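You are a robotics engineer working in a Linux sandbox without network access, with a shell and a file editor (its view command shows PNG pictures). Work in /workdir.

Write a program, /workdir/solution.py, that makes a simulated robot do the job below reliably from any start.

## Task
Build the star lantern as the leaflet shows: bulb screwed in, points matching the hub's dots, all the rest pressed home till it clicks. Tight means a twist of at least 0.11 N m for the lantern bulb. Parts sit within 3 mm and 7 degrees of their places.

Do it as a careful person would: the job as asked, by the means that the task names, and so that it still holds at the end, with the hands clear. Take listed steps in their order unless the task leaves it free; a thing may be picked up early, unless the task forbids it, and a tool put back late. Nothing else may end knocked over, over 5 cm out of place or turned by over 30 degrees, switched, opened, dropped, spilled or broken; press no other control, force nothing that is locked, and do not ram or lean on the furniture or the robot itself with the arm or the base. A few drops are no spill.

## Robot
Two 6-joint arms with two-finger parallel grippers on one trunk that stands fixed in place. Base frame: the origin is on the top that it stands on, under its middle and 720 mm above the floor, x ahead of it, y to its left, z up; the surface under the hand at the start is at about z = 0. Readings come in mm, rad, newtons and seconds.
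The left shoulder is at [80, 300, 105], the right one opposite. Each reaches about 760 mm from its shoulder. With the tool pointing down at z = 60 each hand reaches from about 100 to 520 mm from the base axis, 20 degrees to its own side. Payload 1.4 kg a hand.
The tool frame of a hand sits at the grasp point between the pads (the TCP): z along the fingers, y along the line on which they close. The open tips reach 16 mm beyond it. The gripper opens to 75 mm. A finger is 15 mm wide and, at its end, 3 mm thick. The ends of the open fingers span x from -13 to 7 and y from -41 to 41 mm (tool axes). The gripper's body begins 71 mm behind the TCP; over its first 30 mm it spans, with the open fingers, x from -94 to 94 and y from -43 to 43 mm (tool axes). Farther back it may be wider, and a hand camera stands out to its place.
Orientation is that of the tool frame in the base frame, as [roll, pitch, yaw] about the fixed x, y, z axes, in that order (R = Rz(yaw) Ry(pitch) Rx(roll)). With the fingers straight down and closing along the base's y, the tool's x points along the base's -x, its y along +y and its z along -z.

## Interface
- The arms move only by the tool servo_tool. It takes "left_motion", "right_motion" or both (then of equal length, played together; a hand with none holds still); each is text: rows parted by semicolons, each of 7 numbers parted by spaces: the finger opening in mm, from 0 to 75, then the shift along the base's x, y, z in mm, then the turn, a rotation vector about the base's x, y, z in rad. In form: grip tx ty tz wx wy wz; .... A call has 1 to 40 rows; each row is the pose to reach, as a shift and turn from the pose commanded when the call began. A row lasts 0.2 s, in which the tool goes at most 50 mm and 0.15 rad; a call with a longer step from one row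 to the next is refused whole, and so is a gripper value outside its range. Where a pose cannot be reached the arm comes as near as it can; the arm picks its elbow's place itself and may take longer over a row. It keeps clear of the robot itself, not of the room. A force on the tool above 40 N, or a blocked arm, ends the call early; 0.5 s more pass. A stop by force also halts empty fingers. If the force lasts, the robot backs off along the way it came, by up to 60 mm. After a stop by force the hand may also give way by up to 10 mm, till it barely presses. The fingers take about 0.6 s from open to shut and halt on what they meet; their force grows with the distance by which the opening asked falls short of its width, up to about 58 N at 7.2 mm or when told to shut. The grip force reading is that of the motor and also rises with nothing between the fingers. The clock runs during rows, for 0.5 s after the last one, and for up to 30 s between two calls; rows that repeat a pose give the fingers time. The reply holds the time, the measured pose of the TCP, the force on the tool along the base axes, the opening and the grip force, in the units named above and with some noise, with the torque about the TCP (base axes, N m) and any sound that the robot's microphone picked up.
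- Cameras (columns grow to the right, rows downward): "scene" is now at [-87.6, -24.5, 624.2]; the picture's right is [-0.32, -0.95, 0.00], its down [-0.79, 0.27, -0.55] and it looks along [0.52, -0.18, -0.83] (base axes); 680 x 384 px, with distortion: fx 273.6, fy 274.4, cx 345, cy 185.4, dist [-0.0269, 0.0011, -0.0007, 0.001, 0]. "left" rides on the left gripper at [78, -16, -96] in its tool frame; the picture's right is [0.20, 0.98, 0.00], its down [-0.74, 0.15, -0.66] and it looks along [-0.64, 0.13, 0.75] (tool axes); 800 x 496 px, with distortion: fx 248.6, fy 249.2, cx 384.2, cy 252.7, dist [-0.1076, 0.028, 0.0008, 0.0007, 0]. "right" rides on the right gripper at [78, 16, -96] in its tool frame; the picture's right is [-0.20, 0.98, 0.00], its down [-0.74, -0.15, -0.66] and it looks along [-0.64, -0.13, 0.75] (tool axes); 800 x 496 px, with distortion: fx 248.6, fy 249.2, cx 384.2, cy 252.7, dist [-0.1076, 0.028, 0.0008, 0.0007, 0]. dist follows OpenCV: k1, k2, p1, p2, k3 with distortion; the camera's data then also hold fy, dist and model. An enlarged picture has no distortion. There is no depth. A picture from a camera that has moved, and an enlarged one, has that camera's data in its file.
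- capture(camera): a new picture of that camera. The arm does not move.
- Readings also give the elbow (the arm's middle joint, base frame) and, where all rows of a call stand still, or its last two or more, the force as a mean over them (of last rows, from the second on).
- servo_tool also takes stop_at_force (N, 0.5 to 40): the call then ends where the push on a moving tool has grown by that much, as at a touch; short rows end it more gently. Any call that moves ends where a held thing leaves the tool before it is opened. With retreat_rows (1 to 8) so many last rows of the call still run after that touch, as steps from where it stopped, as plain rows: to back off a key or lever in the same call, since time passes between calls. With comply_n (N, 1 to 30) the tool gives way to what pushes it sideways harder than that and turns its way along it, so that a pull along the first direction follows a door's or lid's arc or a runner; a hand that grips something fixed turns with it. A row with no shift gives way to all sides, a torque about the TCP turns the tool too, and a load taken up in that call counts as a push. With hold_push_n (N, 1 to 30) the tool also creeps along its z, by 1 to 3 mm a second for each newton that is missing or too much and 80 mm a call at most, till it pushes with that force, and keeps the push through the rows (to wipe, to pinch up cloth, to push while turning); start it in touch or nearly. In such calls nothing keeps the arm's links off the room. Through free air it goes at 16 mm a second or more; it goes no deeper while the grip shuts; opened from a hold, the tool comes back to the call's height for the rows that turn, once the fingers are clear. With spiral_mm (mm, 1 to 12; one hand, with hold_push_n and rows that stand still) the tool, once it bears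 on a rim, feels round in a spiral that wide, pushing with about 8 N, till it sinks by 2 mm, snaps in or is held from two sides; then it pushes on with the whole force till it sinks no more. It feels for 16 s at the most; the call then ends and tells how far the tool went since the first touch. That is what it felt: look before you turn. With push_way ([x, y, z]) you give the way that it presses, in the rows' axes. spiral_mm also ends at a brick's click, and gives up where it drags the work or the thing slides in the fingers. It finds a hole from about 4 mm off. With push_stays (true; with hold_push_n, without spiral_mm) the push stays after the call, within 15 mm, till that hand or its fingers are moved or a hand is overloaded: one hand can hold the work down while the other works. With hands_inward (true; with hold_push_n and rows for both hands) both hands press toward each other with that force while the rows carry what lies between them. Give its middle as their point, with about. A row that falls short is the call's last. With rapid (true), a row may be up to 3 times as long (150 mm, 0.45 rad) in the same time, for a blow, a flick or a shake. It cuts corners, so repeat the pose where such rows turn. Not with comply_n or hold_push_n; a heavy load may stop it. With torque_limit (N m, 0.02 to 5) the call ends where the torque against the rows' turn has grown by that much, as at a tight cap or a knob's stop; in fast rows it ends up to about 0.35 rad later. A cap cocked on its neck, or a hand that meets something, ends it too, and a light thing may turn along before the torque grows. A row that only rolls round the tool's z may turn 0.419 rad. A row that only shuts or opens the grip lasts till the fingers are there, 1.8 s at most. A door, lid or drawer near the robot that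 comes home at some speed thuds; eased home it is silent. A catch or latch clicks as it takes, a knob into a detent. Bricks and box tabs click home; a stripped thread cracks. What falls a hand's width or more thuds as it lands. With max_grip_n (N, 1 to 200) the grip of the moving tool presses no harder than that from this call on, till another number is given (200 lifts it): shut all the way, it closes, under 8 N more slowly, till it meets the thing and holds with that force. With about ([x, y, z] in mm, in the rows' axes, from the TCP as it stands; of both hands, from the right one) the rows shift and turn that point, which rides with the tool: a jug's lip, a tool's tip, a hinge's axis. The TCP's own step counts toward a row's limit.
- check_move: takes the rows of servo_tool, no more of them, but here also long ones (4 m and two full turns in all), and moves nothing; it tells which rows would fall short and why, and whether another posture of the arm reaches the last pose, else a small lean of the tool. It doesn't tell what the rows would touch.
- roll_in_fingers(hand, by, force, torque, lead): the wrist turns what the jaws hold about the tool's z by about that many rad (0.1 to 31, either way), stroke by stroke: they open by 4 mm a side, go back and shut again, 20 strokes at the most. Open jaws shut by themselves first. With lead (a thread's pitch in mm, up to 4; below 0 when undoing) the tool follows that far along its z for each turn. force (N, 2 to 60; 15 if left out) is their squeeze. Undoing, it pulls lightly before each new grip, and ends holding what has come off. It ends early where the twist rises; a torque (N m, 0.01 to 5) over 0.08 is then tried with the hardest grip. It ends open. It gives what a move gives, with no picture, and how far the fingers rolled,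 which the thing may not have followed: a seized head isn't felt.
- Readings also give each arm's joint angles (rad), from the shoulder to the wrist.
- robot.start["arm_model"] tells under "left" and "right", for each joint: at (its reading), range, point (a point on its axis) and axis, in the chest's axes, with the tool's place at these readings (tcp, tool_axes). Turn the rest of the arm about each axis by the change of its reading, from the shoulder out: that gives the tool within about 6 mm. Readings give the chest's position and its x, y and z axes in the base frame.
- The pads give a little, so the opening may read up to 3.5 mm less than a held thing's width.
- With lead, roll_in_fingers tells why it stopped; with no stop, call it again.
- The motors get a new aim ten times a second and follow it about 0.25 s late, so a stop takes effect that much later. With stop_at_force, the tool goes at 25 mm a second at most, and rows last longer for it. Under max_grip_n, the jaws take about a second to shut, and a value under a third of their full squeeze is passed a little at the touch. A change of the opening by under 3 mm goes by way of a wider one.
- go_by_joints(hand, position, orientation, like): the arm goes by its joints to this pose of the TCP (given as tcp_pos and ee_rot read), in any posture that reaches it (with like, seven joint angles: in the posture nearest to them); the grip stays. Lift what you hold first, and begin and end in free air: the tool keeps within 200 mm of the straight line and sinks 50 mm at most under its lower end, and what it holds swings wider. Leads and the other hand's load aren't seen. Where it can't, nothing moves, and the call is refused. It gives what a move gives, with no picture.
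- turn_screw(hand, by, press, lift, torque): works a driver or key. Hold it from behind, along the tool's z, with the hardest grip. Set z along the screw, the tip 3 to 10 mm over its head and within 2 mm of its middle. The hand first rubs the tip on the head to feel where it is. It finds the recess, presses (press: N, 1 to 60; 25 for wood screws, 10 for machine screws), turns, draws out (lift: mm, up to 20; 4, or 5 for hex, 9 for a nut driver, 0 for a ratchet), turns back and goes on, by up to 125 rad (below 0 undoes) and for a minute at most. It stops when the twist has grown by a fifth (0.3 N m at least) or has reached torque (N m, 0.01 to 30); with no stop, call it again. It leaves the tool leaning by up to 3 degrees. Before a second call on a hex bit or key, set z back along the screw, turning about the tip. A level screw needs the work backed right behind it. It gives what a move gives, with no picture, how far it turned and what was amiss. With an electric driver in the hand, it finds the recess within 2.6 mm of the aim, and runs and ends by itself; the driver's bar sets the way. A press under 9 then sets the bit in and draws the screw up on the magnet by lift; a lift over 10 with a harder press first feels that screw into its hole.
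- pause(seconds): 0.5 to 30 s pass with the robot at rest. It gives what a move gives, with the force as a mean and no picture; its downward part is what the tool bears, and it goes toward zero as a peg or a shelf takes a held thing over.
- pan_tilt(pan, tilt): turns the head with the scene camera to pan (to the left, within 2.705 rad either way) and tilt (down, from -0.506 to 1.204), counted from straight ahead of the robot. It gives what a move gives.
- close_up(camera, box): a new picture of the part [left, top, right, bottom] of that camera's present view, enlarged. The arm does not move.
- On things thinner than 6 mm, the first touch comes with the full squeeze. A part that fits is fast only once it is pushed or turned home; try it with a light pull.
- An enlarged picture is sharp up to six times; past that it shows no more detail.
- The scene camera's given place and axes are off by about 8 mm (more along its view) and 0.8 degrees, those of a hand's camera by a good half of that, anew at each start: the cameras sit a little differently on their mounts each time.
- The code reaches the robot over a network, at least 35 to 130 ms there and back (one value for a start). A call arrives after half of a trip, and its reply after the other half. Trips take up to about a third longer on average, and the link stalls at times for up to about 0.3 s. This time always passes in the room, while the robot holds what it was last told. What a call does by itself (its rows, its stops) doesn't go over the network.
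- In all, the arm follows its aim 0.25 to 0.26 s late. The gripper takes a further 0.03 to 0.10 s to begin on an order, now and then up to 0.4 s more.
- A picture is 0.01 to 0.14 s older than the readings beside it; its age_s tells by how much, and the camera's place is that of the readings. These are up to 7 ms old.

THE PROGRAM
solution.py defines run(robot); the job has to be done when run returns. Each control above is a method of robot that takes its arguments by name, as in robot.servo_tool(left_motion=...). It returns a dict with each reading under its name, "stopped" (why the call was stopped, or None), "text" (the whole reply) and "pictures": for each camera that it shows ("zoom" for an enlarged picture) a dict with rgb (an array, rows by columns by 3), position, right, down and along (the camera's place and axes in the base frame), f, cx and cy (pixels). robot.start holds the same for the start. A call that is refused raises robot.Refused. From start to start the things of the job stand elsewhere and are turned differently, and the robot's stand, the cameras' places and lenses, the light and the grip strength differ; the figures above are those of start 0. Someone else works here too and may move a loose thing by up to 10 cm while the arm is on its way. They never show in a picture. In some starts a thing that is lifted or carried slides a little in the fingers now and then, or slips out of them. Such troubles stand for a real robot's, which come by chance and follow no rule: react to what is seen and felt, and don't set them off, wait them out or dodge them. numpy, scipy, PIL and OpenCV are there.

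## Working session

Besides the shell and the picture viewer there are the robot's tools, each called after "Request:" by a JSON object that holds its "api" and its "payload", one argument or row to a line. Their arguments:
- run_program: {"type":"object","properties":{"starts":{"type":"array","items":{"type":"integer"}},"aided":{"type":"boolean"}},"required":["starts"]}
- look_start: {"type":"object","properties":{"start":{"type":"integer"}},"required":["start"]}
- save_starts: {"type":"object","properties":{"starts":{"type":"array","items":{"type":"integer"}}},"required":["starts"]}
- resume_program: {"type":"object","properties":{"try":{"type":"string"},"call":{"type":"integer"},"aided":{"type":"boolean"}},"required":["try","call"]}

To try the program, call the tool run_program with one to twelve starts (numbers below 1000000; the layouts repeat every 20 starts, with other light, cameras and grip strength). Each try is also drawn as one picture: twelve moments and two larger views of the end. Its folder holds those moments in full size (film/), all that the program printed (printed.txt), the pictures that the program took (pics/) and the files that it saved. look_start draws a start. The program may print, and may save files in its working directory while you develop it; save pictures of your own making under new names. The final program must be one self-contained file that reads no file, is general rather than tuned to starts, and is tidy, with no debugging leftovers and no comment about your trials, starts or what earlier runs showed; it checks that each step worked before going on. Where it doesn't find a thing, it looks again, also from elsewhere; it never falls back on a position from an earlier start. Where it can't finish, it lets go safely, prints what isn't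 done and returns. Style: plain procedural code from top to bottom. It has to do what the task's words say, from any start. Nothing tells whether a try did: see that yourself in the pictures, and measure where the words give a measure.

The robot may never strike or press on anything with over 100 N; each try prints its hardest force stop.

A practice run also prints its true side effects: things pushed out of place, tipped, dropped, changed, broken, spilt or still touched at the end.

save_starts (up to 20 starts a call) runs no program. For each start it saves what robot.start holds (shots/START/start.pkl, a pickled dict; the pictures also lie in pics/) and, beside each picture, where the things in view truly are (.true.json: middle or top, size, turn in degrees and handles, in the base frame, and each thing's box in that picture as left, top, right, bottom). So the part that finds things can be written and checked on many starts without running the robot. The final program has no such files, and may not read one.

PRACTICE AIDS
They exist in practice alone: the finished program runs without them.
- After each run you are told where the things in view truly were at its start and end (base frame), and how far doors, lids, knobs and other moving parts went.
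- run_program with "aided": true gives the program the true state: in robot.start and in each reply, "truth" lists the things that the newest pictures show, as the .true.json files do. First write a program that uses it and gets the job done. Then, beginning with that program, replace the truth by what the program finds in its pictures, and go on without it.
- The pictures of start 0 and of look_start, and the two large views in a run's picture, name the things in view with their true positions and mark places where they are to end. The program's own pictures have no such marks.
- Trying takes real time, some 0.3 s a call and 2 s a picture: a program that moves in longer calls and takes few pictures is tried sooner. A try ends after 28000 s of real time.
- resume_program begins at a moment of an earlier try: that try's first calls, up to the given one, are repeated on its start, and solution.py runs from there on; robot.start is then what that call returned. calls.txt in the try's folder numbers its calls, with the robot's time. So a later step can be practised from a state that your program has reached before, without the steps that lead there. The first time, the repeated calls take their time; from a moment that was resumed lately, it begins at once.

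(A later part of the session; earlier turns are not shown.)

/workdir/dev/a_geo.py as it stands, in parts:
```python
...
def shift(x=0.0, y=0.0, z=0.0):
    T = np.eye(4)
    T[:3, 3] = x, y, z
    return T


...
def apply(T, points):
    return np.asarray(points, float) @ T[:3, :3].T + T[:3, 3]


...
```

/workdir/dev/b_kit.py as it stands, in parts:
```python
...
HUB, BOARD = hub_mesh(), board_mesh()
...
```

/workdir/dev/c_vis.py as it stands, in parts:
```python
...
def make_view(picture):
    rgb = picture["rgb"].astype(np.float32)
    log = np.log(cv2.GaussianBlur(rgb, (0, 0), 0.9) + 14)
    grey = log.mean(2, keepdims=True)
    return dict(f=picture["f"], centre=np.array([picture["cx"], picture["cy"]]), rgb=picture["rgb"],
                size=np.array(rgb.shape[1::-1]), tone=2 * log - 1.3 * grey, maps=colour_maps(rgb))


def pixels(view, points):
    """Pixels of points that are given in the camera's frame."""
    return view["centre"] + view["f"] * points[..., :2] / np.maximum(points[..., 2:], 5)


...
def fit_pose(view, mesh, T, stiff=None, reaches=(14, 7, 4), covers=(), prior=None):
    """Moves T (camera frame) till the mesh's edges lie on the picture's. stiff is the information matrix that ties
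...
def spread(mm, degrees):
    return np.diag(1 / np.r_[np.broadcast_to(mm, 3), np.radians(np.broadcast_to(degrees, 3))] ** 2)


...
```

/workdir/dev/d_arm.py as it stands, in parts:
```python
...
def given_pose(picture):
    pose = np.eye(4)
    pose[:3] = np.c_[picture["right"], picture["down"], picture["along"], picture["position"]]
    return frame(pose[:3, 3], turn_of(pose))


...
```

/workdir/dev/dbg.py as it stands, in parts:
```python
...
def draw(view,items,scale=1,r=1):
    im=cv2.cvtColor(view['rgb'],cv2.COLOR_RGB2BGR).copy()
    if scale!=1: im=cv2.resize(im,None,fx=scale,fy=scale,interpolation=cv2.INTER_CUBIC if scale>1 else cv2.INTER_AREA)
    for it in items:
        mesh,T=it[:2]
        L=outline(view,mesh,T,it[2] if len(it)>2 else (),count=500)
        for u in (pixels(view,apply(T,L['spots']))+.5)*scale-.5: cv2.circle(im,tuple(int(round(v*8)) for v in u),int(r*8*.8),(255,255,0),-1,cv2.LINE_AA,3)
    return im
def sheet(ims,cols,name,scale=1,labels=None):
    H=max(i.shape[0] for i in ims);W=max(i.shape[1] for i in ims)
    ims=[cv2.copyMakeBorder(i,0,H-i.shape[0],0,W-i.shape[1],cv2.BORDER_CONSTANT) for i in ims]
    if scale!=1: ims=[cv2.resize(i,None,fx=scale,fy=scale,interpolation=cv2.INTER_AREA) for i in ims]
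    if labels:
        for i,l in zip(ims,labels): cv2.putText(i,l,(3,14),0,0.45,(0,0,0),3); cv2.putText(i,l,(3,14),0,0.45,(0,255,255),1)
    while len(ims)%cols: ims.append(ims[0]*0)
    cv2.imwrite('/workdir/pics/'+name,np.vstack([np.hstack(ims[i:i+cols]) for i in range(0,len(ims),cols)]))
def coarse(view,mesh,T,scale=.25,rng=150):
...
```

```bash
cd /workdir/dev; cat dbg.py xlib.py e5.py; ls ../runs ../runs/008_start12 ../runs/008_start12/pics
```

```text
from c_vis import *
def draw(view,items,scale=1,r=1):
    im=cv2.cvtColor(view['rgb'],cv2.COLOR_RGB2BGR).copy()
    if scale!=1: im=cv2.resize(im,None,fx=scale,fy=scale,interpolation=cv2.INTER_CUBIC if scale>1 else cv2.INTER_AREA)
    for it in items:
        mesh,T=it[:2]
        L=outline(view,mesh,T,it[2] if len(it)>2 else (),count=500)
        for u in (pixels(view,apply(T,L['spots']))+.5)*scale-.5: cv2.circle(im,tuple(int(round(v*8)) for v in u),int(r*8*.8),(255,255,0),-1,cv2.LINE_AA,3)
    return im
def sheet(ims,cols,name,scale=1,labels=None):
    H=max(i.shape[0] for i in ims);W=max(i.shape[1] for i in ims)
    ims=[cv2.copyMakeBorder(i,0,H-i.shape[0],0,W-i.shape[1],cv2.BORDER_CONSTANT) for i in ims]
    if scale!=1: ims=[cv2.resize(i,None,fx=scale,fy=scale,interpolation=cv2.INTER_AREA) for i in ims]
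    if labels:
        for i,l in zip(ims,labels): cv2.putText(i,l,(3,14),0,0.45,(0,0,0),3); cv2.putText(i,l,(3,14),0,0.45,(0,255,255),1)
    while len(ims)%cols: ims.append(ims[0]*0)
    cv2.imwrite('/workdir/pics/'+name,np.vstack([np.hstack(ims[i:i+cols]) for i in range(0,len(ims),cols)]))
def coarse(view,mesh,T,scale=.25,rng=150):
    lab=paint(view,mesh,T,scale); ys,xs=np.nonzero(lab)
    if not len(ys): return T,0
    P=int(rng*scale); sc=0
    for c in np.unique(lab):
        if c==0 or c in(DARK,METAL): continue
        m=cv2.resize(view['maps'][c],lab.shape[::-1],interpolation=cv2.INTER_AREA)
        t=(lab==c).astype(np.float32); ring=(cv2.dilate((lab>0).astype(np.uint8),np.ones((7,7)))>0)&(lab==0)
        sc=sc+cv2.matchTemplate(cv2.copyMakeBorder(m,P,P,P,P,cv2.BORDER_CONSTANT),t-ring*np.float32(t.sum()/(lab>0).sum()),cv2.TM_CCORR)
    y,x=np.unravel_index(sc.argmax(),sc.shape); d=np.array([x-P,y-P])/scale
    c=apply(T,mesh['points']).mean(0); n=c+np.r_[d*c[2]/view['f'],0]
    return frame(turn=turn_between(c,n))@T,sc.max()/(lab>0).sum()
def shapefit(views,Ts,mk,p,fixed=(),reaches=(14,10,7,5,4,4),sig=2.0):
    keys=[k for k in p if k not in fixed]; p=dict(p); p0=dict(p); n=len(keys); Ts=list(Ts); T0=list(Ts)
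    for reach in reaches:
        mesh=mk(p); dV=np.stack([(mk(dict(p,**{k:p[k]+.01}))['points']-mesh['points'])/.01 for k in keys],-1)
        data=[]
        for v,T in zip(views,Ts):
            L=outline(v,mesh,T,count=900); a,b=mesh['edges'][L['edge'],:2].T; t=L['part'][:,None,None]
            data.append((L,dV[a]*(1-t)+dV[b]*t,*edge_candidates(v,L,T,reach)))
        dp=np.zeros(n)
        for width in np.geomspace(.7*reach,max(1,.22*reach),5):
            N=n+6*len(views); A=np.zeros((N,N)); g=np.zeros(N); Q=[]
            for i,(v,(L,D,place,off,worth)) in enumerate(zip(views,data)):
                T=Ts[i]; S=L['spots']+D@dp; P=apply(T,S)
                miss,w=pick_edges(off,worth,((pixels(v,P)-place)*L['normal']).sum(1),width); Q.append(w.mean())
                pull=(np.c_[L['normal'],-(L['normal']*P[:,:2]).sum(1)/P[:,2]]*v['f']/P[:,2:])@T[:3,:3]
                J=np.c_[np.einsum('ij,ijk->ik',pull,D),pull,np.cross(S,pull)]; idx=np.r_[np.arange(n),n+6*i+np.arange(6)]; w=w*.2
                A[np.ix_(idx,idx)]+=J.T@(J*w[:,None]); g[idx]+=J.T@(w*miss)
                o=inv(T0[i])@T; st=spread(15,4); A[np.ix_(idx[n:],idx[n:])]+=st; g[idx[n:]]-=st@np.r_[o[:3,3],turn_of(o)]
            A[:n,:n]+=np.eye(n)/sig**2; g[:n]-=(np.array([p[k]-p0[k] for k in keys])+dp)/sig**2
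            s=np.linalg.solve(A,g); dp+=s[:n]
            Ts=[T@frame(s[n+6*i:n+6*i+3],s[n+6*i+3:n+6*i+6]) for i,T in enumerate(Ts)]
        for k,d in zip(keys,dp): p[k]+=d
    sd=np.sqrt(np.diag(np.linalg.inv(A))[:n])
    print(' '.join('%s=%.2f(%.2f)'%(k,p[k],e) for k,e in zip(keys,sd)),'Q',np.round(Q,2))
    return p,Ts
import time, pickle, math
import numpy as np, cv2
from scipy.spatial.transform import Rotation as Rot
def rv(v): return Rot.from_rotvec(np.asarray(v,float)).as_matrix()
def lg(R): return Rot.from_matrix(R).as_rotvec()
DOWN=np.diag([-1.,1,-1])
def down(yaw,tilt=0): return rv([0,0,np.radians(yaw)])@rv([0,np.radians(tilt),0])@DOWN
class X:
    def __init__(s,robot):
        s.robot=robot; s.r=robot.start; s.grip={h:min(75,s.r[h+'_finger_gap']) for h in('left','right')}; s.log=[]
    def pose(s,h): return np.array(s.r[h+'_tcp_pos']),Rot.from_euler('xyz',s.r[h+'_ee_rot']).as_matrix()
    def show(s,h,tag=''):
        r=s.r; p,R=s.pose(h)
        print(tag,'t',r['time'],p,np.degrees(lg(R@DOWN.T)).round(1),'F',r[h+'_ft_force'],'M',r[h+'_moment'],'gap',r[h+'_finger_gap'],r[h+'_grasp_force'],'stop',r['stopped'])
    def rows(s,h,rows,**k):
        t=time.time()
        s.r=s.robot.servo_tool(**{h+'_motion':';'.join(' '.join('%.4f'%v for v in x) for x in rows)},**k)
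        s.grip[h]=rows[-1][0]
        s.dt=time.time()-t
        return s.r
    def rel(s,h,d,w=(0,0,0),grip=None,step=30,hold=1,**k):
        d=np.array(d,float);w=np.array(w,float); g=s.grip[h] if grip is None else grip
        n=int(max(1,np.ceil(np.linalg.norm(d)/step),np.ceil(np.linalg.norm(w)/0.14)))
        return s.rows(h,[[g,*(d*min(1,i/n)),*(w*min(1,i/n))] for i in range(1,n+1+hold)],**k)
    def go(s,h,p,R=None,**k):
        p0,R0=s.pose(h)
        return s.rel(h,np.array(p)-p0,lg(R@R0.T) if R is not None else (0,0,0),**k)
    def cap(s,c,tag=''):
        r=s.robot.capture(camera=c); p=r['pictures'][c]; s.log.append((tag,c,p,{k:v for k,v in s.r.items() if k not in('pictures','arm_model')},r.get('truth'))); return p
    def zoom(s,c,box,tag=''):
        r=s.robot.close_up(camera=c,box=[int(round(b)) for b in box]); p=r['pictures']['zoom']; s.log.append((tag,'zoom_'+c,p,{k:v for k,v in s.r.items() if k not in('pictures','arm_model')},r.get('truth'))); return p
    def save(s): pickle.dump(s.log,open('log.pkl','wb'))
def proj(p,P):
    d=np.asarray(P,float)-p['position']; z=d@p['along']; x=d@p['right']/z; y=d@p['down']/z
    if 'dist' in p:
        k1,k2,p1,p2,_=p['dist']; r2=x*x+y*y; k=1+k1*r2+k2*r2*r2
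        x,y=x*k+2*p1*x*y+p2*(r2+2*x*x),y*k+p1*(r2+2*y*y)+2*p2*x*y
    return np.stack([p['cx']+p['f']*x,p['cy']+p.get('fy',p['f'])*y],-1)
LO=np.array([-2.58,-1.535,0.035,-1.535,0.035,-2.059]); HI=np.array([2.58,2.059,3.054,1.535,3.106,2.059])
def base(h): return np.array([60.,300 if h=='left' else -300,105.1])
def qread(r,h):
    q=np.array(r[h+'_joint angles'])[[0,1,3,4,5,6]]
    if h=='left': q=np.array([-q[0],q[1],q[2],q[3],q[4],q[5]])
    return q
def fk(h,q):
    Z=rv([0,0,q[0]]); a=q[1]+q[2]; b=a+q[3]
    w=np.array([20+264*np.sin(q[1])+252.24*np.sin(a-.2402)+74.1*np.sin(b),0,264*np.cos(q[1])+252.24*np.cos(a-.2402)+74.1*np.cos(b)])
    s=-1 if h=='left' else 1
    R=Z@rv([0,b,0])@rv([s*(q[4]-np.pi/2),0,0])@rv([0,0,s*q[5]])
    return base(h)+Z@w+R@[44,0,166.2],R
def ik(h,p,R):
    w=p-R@[44,0,166.2]-base(h); q0=np.arctan2(w[1],w[0]); M=rv([0,0,-q0])@R
    b=np.arctan2(M[0,2],M[2,2])%(2*np.pi); q4=-np.arcsin(M[1,2]); q5=np.arctan2(M[1,0],M[1,1])
    x=np.hypot(w[0],w[1])-20-74.1*np.sin(b); z=w[2]-74.1*np.cos(b); c=(x*x+z*z-264**2-252.24**2)/(2*264*252.24)
    if abs(c)>1: return None
    e=np.arccos(c); q1=np.arctan2(x,z)-np.arctan2(252.24*np.sin(e),264+252.24*np.cos(e)); s=-1 if h=='left' else 1
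    return np.array([q0,q1,e+.2402,b-q1-e-.2402,s*q4+np.pi/2,s*q5])
def ok(h,p,R,m=0.05):
    q=ik(h,np.array(p,float),R)
    return q is not None and (q>LO+m).all() and (q<HI-m).all() and q[2]>0.5
def run(robot):
    x=X(robot)
    def park(sw):
        rows={}
        for h,s in(('left',1),('right',-1)):
            q0=qread(x.r,h); q1=np.array([s*sw,-0.25,1.75,1.35,np.pi/2,0]); p0,R0=x.pose(h); L=[]
            for k in np.linspace(0,1,17)[1:]:
                q=q0+(q1-q0)*np.array([max(0,k*1.3-.3),min(1,2*k),min(1,2*k),min(1,2*k),k,k]); p,R=fk(h,q); L.append(' '.join('%.4f'%v for v in [75,*(p-p0),*lg(R@R0.T)]))
            rows[h+'_motion']=';'.join(L)
        x.r=robot.servo_tool(**rows); x.show('right')
    for sw,tiles in((1.2,[(180,-230),(180,0),(180,230),(430,-460),(450,-160),(450,160),(430,460)]),(0,[(130,-520),(380,-600),(380,600),(130,520)])):
        park(sw)
        for cx,cy in tiles:
            d=np.array([cx+85,cy,-625.]); x.r=robot.pan_tilt(pan=float(np.arctan2(cy,cx+85)),tilt=float(min(1.2,np.arctan2(625,np.hypot(d[0],d[1])))))
            p=robot.start['pictures']['scene']; w=p['f']*290/np.linalg.norm(d)
            x.zoom('scene',[p['cx']-w,p['cy']-w*.566,p['cx']+w,p['cy']+w*.566],(sw,cx,cy))
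    x.save()
../runs:
002_start1
003_start1
004_start1
005_start0
005_start2
005_start4
006_start4
007_start0
007_start2
007_start8
008_start12

../runs/008_start12:
calls.txt
film
film.png
log.pkl
pics
printed.txt
solution.py

../runs/008_start12/pics:
000_left.json
000_left.png
000_right.json
000_right.png
000_scene.json
000_scene.png
004_zoom.json
004_zoom.png
006_zoom.json
006_zoom.png
008_zoom.json
008_zoom.png
011_zoom.json
011_zoom.png
013_zoom.json
013_zoom.png
015_zoom.json
015_zoom.png
017_zoom.json
017_zoom.png
021_zoom.json
021_zoom.png
023_zoom.json
023_zoom.png
026_zoom.json
026_zoom.png
028_zoom.json
028_zoom.png
```

```bash
cd /workdir; cat dev/mont.py; python3 dev/mont.py m.png 3 0.9 runs/008_start12/pics/0*_zoom.png; ls pics | head -50; cat runs/008_start12/pics/004_zoom.json; cat runs/008_start12/calls.txt | head -20
```

```text
import sys,cv2,numpy as np
# mont.py out cols scale files...
out,cols,sc=sys.argv[1],int(sys.argv[2]),float(sys.argv[3])
ims=[cv2.imread(f) for f in sys.argv[4:]]
H=max(i.shape[0] for i in ims);W=max(i.shape[1] for i in ims)
ims=[cv2.copyMakeBorder(i,0,H-i.shape[0],0,W-i.shape[1],cv2.BORDER_CONSTANT) for i in ims]
for i,f in zip(ims,sys.argv[4:]): cv2.putText(i,f.split('/')[-1][:-4],(4,18),0,0.6,(0,255,255),1)
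while len(ims)%cols: ims.append(ims[0]*0)
m=np.vstack([np.hstack(ims[i:i+cols]) for i in range(0,len(ims),cols)])
cv2.imwrite(out,cv2.resize(m,None,fx=sc,fy=sc,interpolation=cv2.INTER_AREA if sc<1 else cv2.INTER_CUBIC))
a.png
b.png
c.png
over0.png
over1.png
{"position": [-106.3, -46.5, 618.7], "right": [-0.6552, -0.7555, 0.0], "down": [-0.6587, 0.5712, -0.4897], "along": [0.3699, -0.3208, -0.8719], "f": 832.8, "cx": 340.4, "cy": 192.0, "age_s": 0.065}1 3.8 s servo_tool
2 5.2 s pan_tilt
3 5.3 s close_up
4 6.9 s pan_tilt
5 7.0 s close_up
6 8.6 s pan_tilt
7 8.7 s close_up
8 10.8 s pan_tilt
9 10.9 s close_up
10 12.3 s pan_tilt
11 12.5 s close_up
12 14.0 s pan_tilt
13 14.1 s close_up
14 15.5 s pan_tilt
15 15.6 s close_up
16 19.4 s servo_tool
17 21.8 s pan_tilt
18 21.9 s close_up
19 23.2 s pan_tilt
20 23.4 s close_up
```

View /workdir/pics/m.png

```text
The path /workdir/pics/m.png does not exist. Please provide a valid path.
```

View /workdir/start0/pics/000_scene.png

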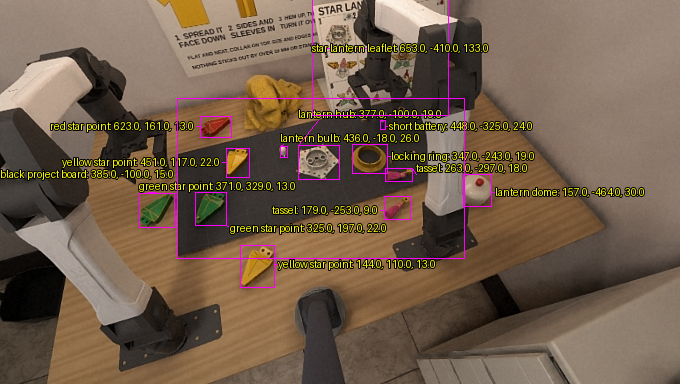

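```bash
cd /workdir; mv m.png pics/m.png; ls runs/008_start12/pics | head -3
```

```text
000_left.json
000_left.png
000_right.json
```

View /workdir/pics/m.png

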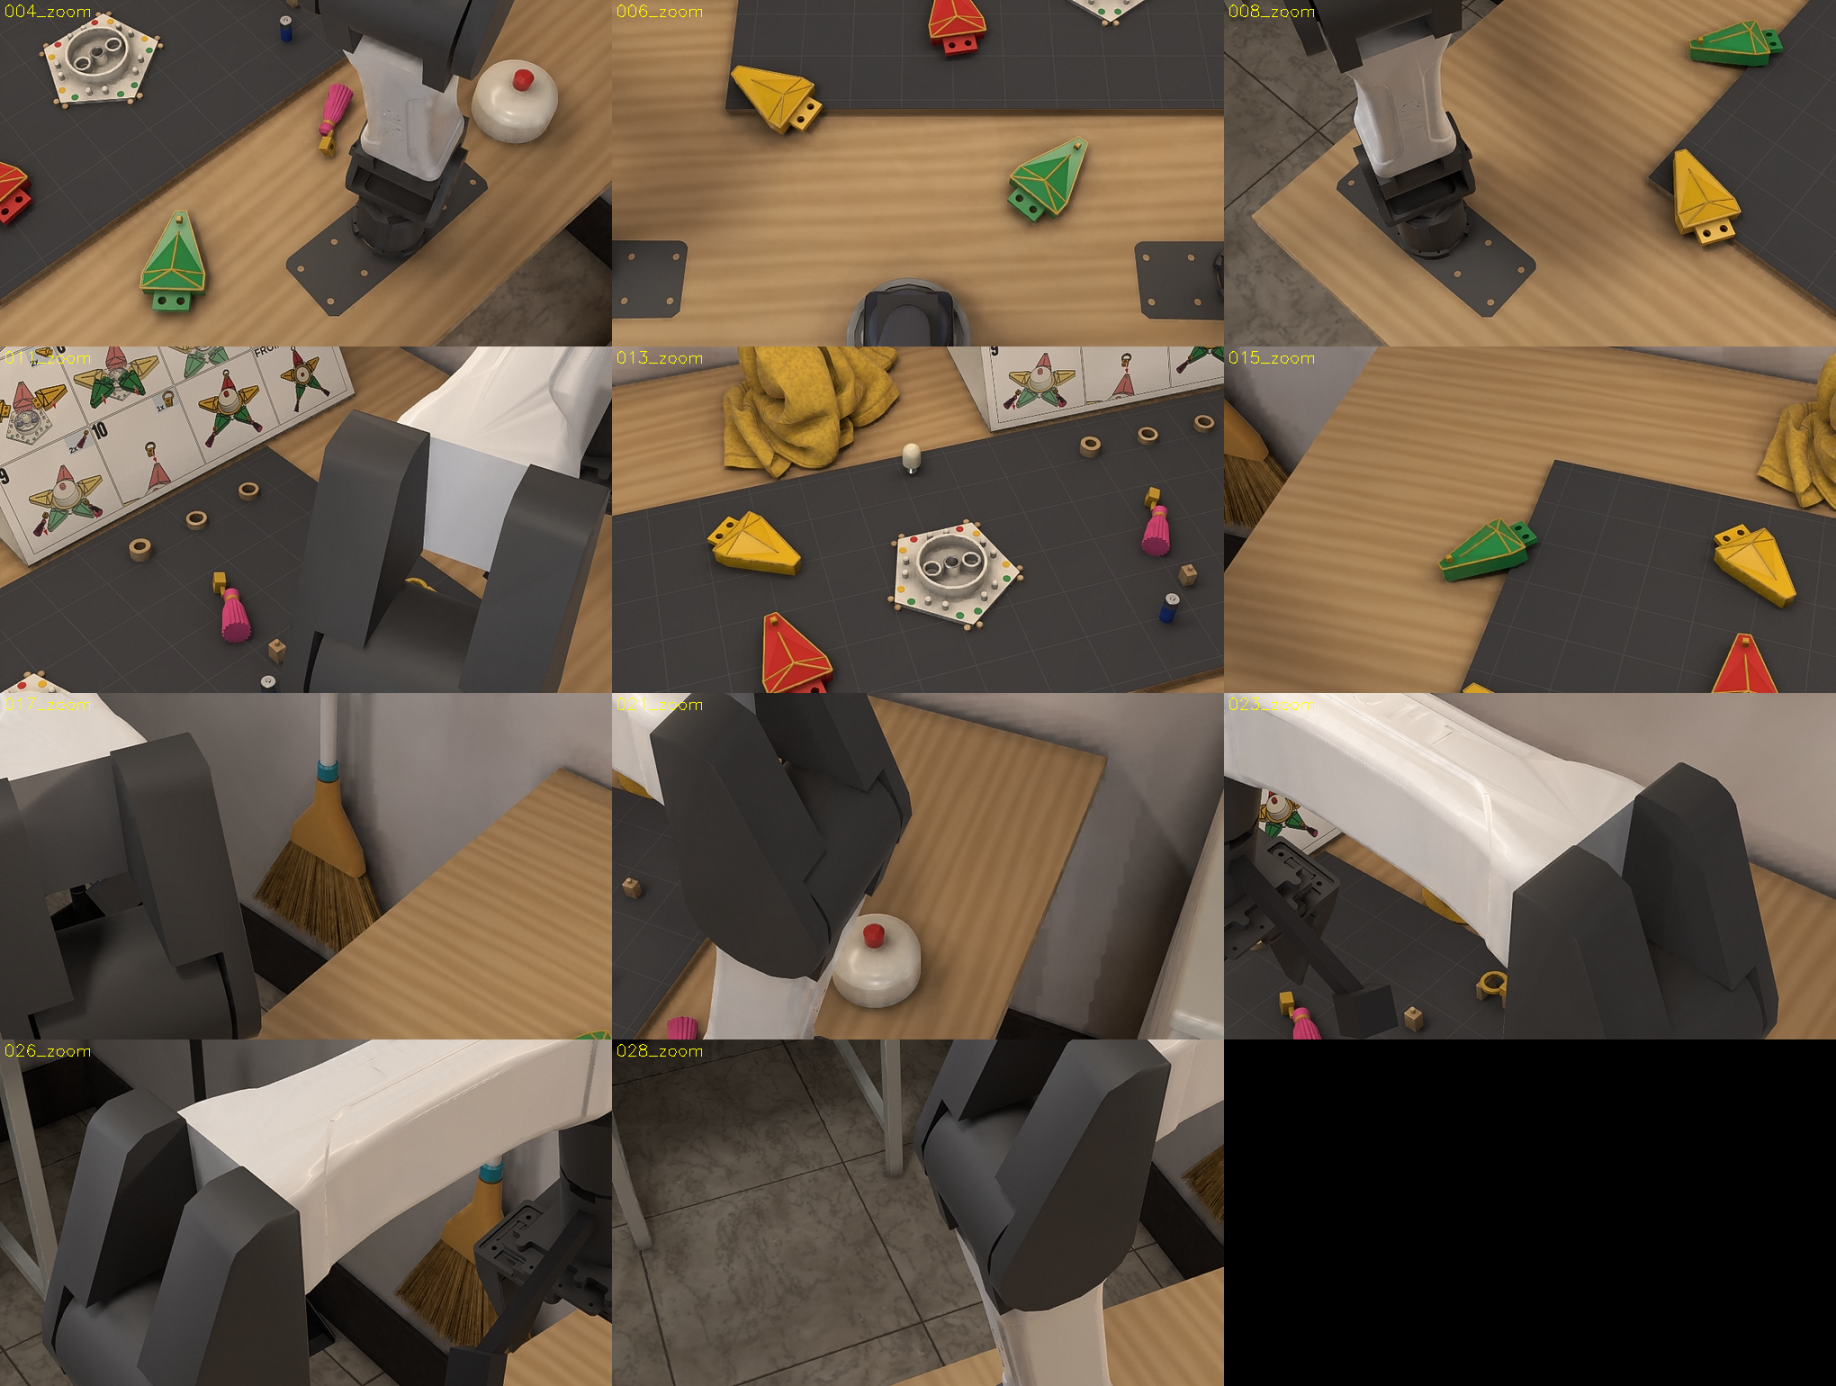

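```bash
cd /workdir; cat shots/0/pics/000_scene.true.json | head -c 1500; echo; python3 - <<'E'
import json,glob,numpy as np
for s in range(20):
    T={}
    for f in glob.glob(f'shots/{s}/pics/*.true.json'):
        d=json.load(open(f))
        d=d if isinstance(d,list) else d.get('things',d)
        for t in d: T[t['name']]=t
    h=T['lantern hub']
    k=[x for x in h if x in('middle','centre','center')][0]
    print(s,h[k],[(n[:12],(np.array(t[k])-h[k]).astype(int).tolist(),t['size'],t.get('turn')) for n,t in T.items() if not any(w in n for w in('point','tassel','battery','bulb','ring','dome','hub','loop','board'))])
E
```

```text
{"time_s": 0.0, "things": [{"name": "red star point", "centre": [623.0, 161.0, 13.0], "size": [54.0, 91.0, 25.0], "yaw": -161.0, "tilt": 0, "foot_top_z": [0.0, 25.0], "box": [200, 116, 231, 137]}, {"name": "yellow star point", "centre": [144.0, 110.0, 13.0], "size": [54.0, 91.0, 25.0], "yaw": 43.0, "tilt": 0, "foot_top_z": [0.0, 25.0], "box": [240, 245, 274, 287]}, {"name": "yellow star point", "centre": [451.0, 117.0, 22.0], "size": [54.0, 91.0, 25.0], "yaw": 61.0, "tilt": 0, "foot_top_z": [9.0, 34.0], "box": [226, 148, 249, 177]}, {"name": "green star point", "centre": [371.0, 329.0, 13.0], "size": [54.0, 91.0, 25.0], "yaw": -138.0, "tilt": 0, "foot_top_z": [0.0, 25.0], "box": [139, 193, 174, 227]}, {"name": "green star point", "centre": [325.0, 197.0, 22.0], "size": [54.0, 91.0, 25.0], "yaw": 50.0, "tilt": 0, "foot_top_z": [9.0, 34.0], "box": [195, 192, 226, 225]}, {"name": "lantern bulb", "centre": [436.0, -18.0, 26.0], "size": [18.0, 18.0, 34.0], "yaw": 175.0, "tilt": 0, "foot_top_z": [9.0, 43.0], "box": [280, 146, 287, 157]}, {"name": "short battery", "centre": [448.0, -325.0, 24.0], "size": [12.0, 12.0, 30.0], "yaw": 150.0, "tilt": 0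, "foot_top_z": [9.0, 39.0], "box": [380, 120, 385, 129]}, {"name": "short battery", "centre": [347.0, -466.0, 24.0], "size": [12.0, 12.0, 30.0], "yaw": -100.0, "tilt": 0, "foot_top_z": [9.0, 39.0]}, {"name": "locking ring", "centre": [347.0, -243.0, 19.0], "size": [98.0, 98.0, 20.0], "yaw": 107.0, "tilt": 0, "foot_top_z": [9.0, 29.0], "box
0 [377.0, -100.0, 19.0] [('star lantern', [276, -310, 114], [420.0, 193.0, 265.0], None)]
1 [377.0, -200.0, 19.0] []Traceback (most recent call last):
  File "<stdin>", line 10, in <module>
KeyError: 'size'
```

```bash
cd /workdir; cat > dev/truth.py <<'E'
import json,glob,numpy as np
def things(s):
    L=[]
    for f in sorted(glob.glob(f'/workdir/shots/{s}/pics/*.true.json')):
        for t in json.load(open(f))['things']:
            if not any(u['name']==t['name'] and u.get('centre')==t.get('centre') for u in L): L.append(t)
    return L
E
cd dev; python3 - <<'E'
from truth import *
for s in range(20):
    L=things(s); h=[t for t in L if t['name']=='lantern hub'][0]
    print(s,h['centre'],[(t['name'][:16],(np.array(t.get('centre',t.get('top',[0,0,0])))-h['centre']).astype(int).tolist(),t.get('size'),t.get('yaw')) for t in L if not any(w in t['name'] for w in('point','tassel','battery','bulb','ring','dome','hub','loop','board'))])
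print([t for t in things(1) if 'size' not in t]); print(things(0)[-6:])
E
```

```text
0 [377.0, -100.0, 19.0] [('star lantern lea', [276, -310, 114], [420.0, 193.0, 265.0], -90.0)]
1 [377.0, -200.0, 19.0] []
2 [327.0, 150.0, 19.0] [('small yellow t-s', [279, 79, 13], None, None)]
3 [377.0, -200.0, 19.0] [('small yellow t-s', [279, 79, 13], None, None), ('star lantern lea', [276, -310, 114], [420.0, 193.0, 265.0], -90.0)]
4 [327.0, -50.0, 19.0] [('star lantern lea', [276, -310, 114], [420.0, 193.0, 265.0], -90.0)]Traceback (most recent call last):
  File "<stdin>", line 3, in <module>
IndexError: list index out of range
```

```bash
cd /workdir; python3 dev/mont.py pics/m.png 4 0.7 $(for s in 0 1 2 3 4 5 6 7 8 9 10 11 12 13 14 15 16 17 18 19; do echo shots/$s/pics/000_scene.png; done)
```

```text
(no output)
```

View /workdir/pics/m.png

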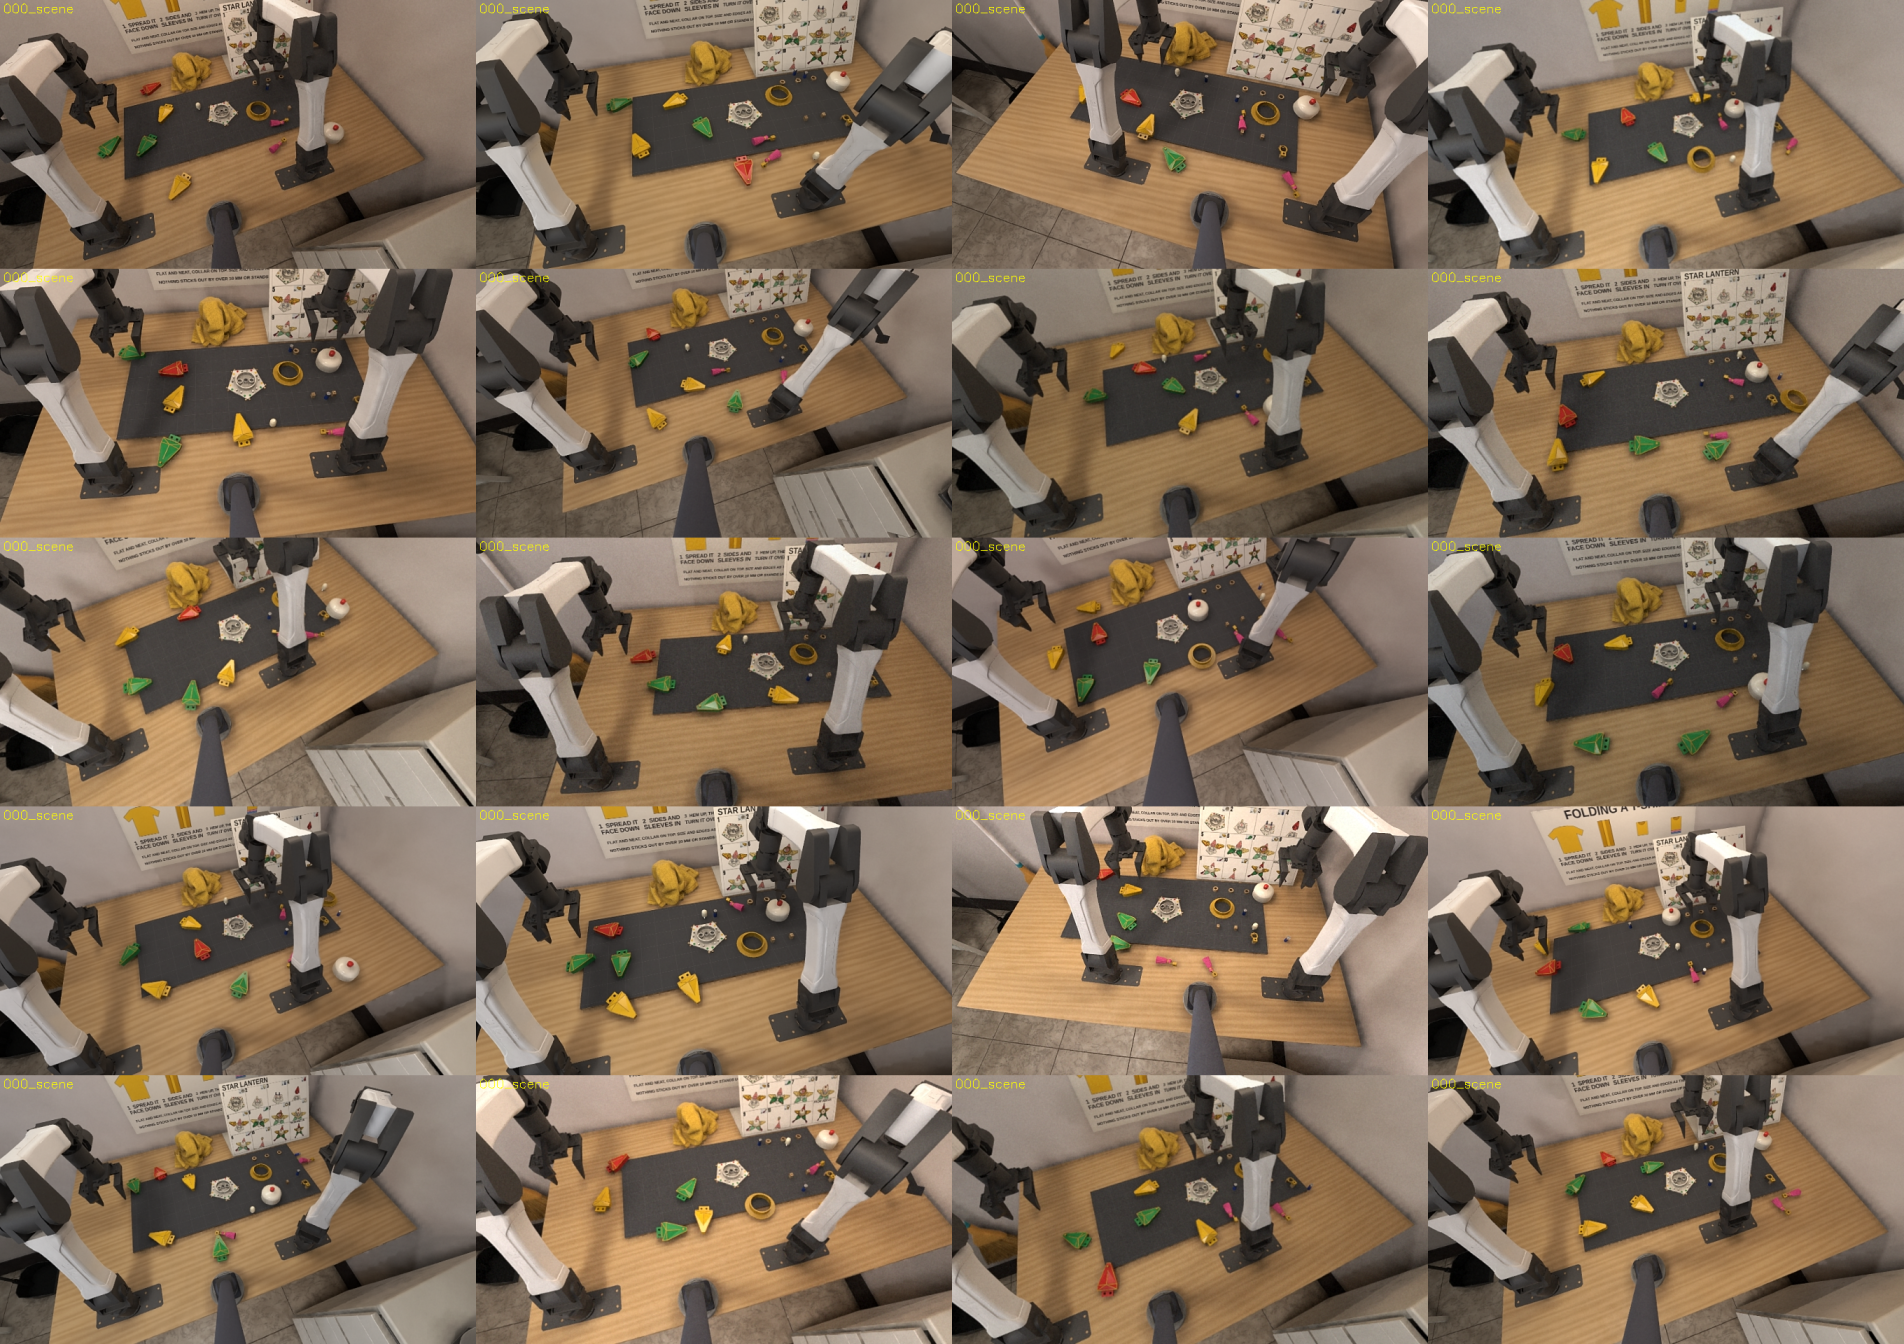

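```bash
cd /workdir/dev; cat > t_ortho.py <<'E'
import pickle
from d_arm import *
from dbg import *
log=pickle.load(open('../runs/008_start12/log.pkl','rb'))
V=[]
for tag,c,p,r,t in log:
    v=make_view(p); v['pose']=given_pose(p); V.append(v)
from truth import things
h=np.array([t for t in things(12) if t['name']=='lantern hub'][0]['centre'])+[6,0,-10]; print(h)
H=shift(*h)
v=V[4]; T,_=coarse(v,HUB,inv(v['pose'])@H); T,q,kn=fit_pose(v,HUB,T,spread(10,0.8)); print(q,(v['pose']@T).round(3))
seat=inv(v['pose'])@H@inv(T)
for v in V: v['pose']=v['pose']@seat
def ortho(v,z,x0,x1,y0,y1,s):
    xs=np.arange(x1,x0,-s); ys=np.arange(y1,y0,-s); X,Y=np.meshgrid(xs,ys,indexing='ij')
    P=apply(inv(v['pose'])@H,np.stack([X,Y,X*0+z],-1)); u=pixels(v,P).astype(np.float32)
    return cv2.remap(v['rgb'],u[...,0],u[...,1],cv2.INTER_LINEAR)
x0,x1,y0,y1=-400,500,-700,700
im=0
for i in (6,9,8,7,3,2,0,1,5,4):
    o=ortho(V[i],-9,x0,x1,y0,y1,1.); im=np.where(o.any(2,keepdims=True),o,im).astype(np.uint8)
im=im[...,::-1].copy()
for x in range(x0,x1,100): cv2.line(im,(0,x1-x),(1400,x1-x),(255,255,0),1); cv2.putText(im,str(x),(0,x1-x),0,.5,(0,255,255))
for y in range(y0,y1,100): cv2.line(im,(y1-y,0),(y1-y,900),(255,255,0),1); cv2.putText(im,str(y),(y1-y,12),0,.5,(0,255,255))
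cv2.imwrite('../pics/a.png',im)
sheet([draw(V[i],[(BOARD,inv(V[i]['pose'])@H)],1.4,.7) for i in (3,4,8)],2,'b.png')
pickle.dump((V,H),open('/tmp/v12.pkl','wb'))
E
python3 t_ortho.py
```

```text
[ 383. -200.    9.]
0.6344641010814548 [[ 1.00000e+00 -0.00000e+00 -5.00000e-03  3.90547e+02]
 [ 0.00000e+00  1.00000e+00  1.00000e-03 -1.95620e+02]
 [ 5.00000e-03 -1.00000e-03  1.00000e+00  4.89700e+00]
 [ 0.00000e+00  0.00000e+00  0.00000e+00  1.00000e+00]]
```

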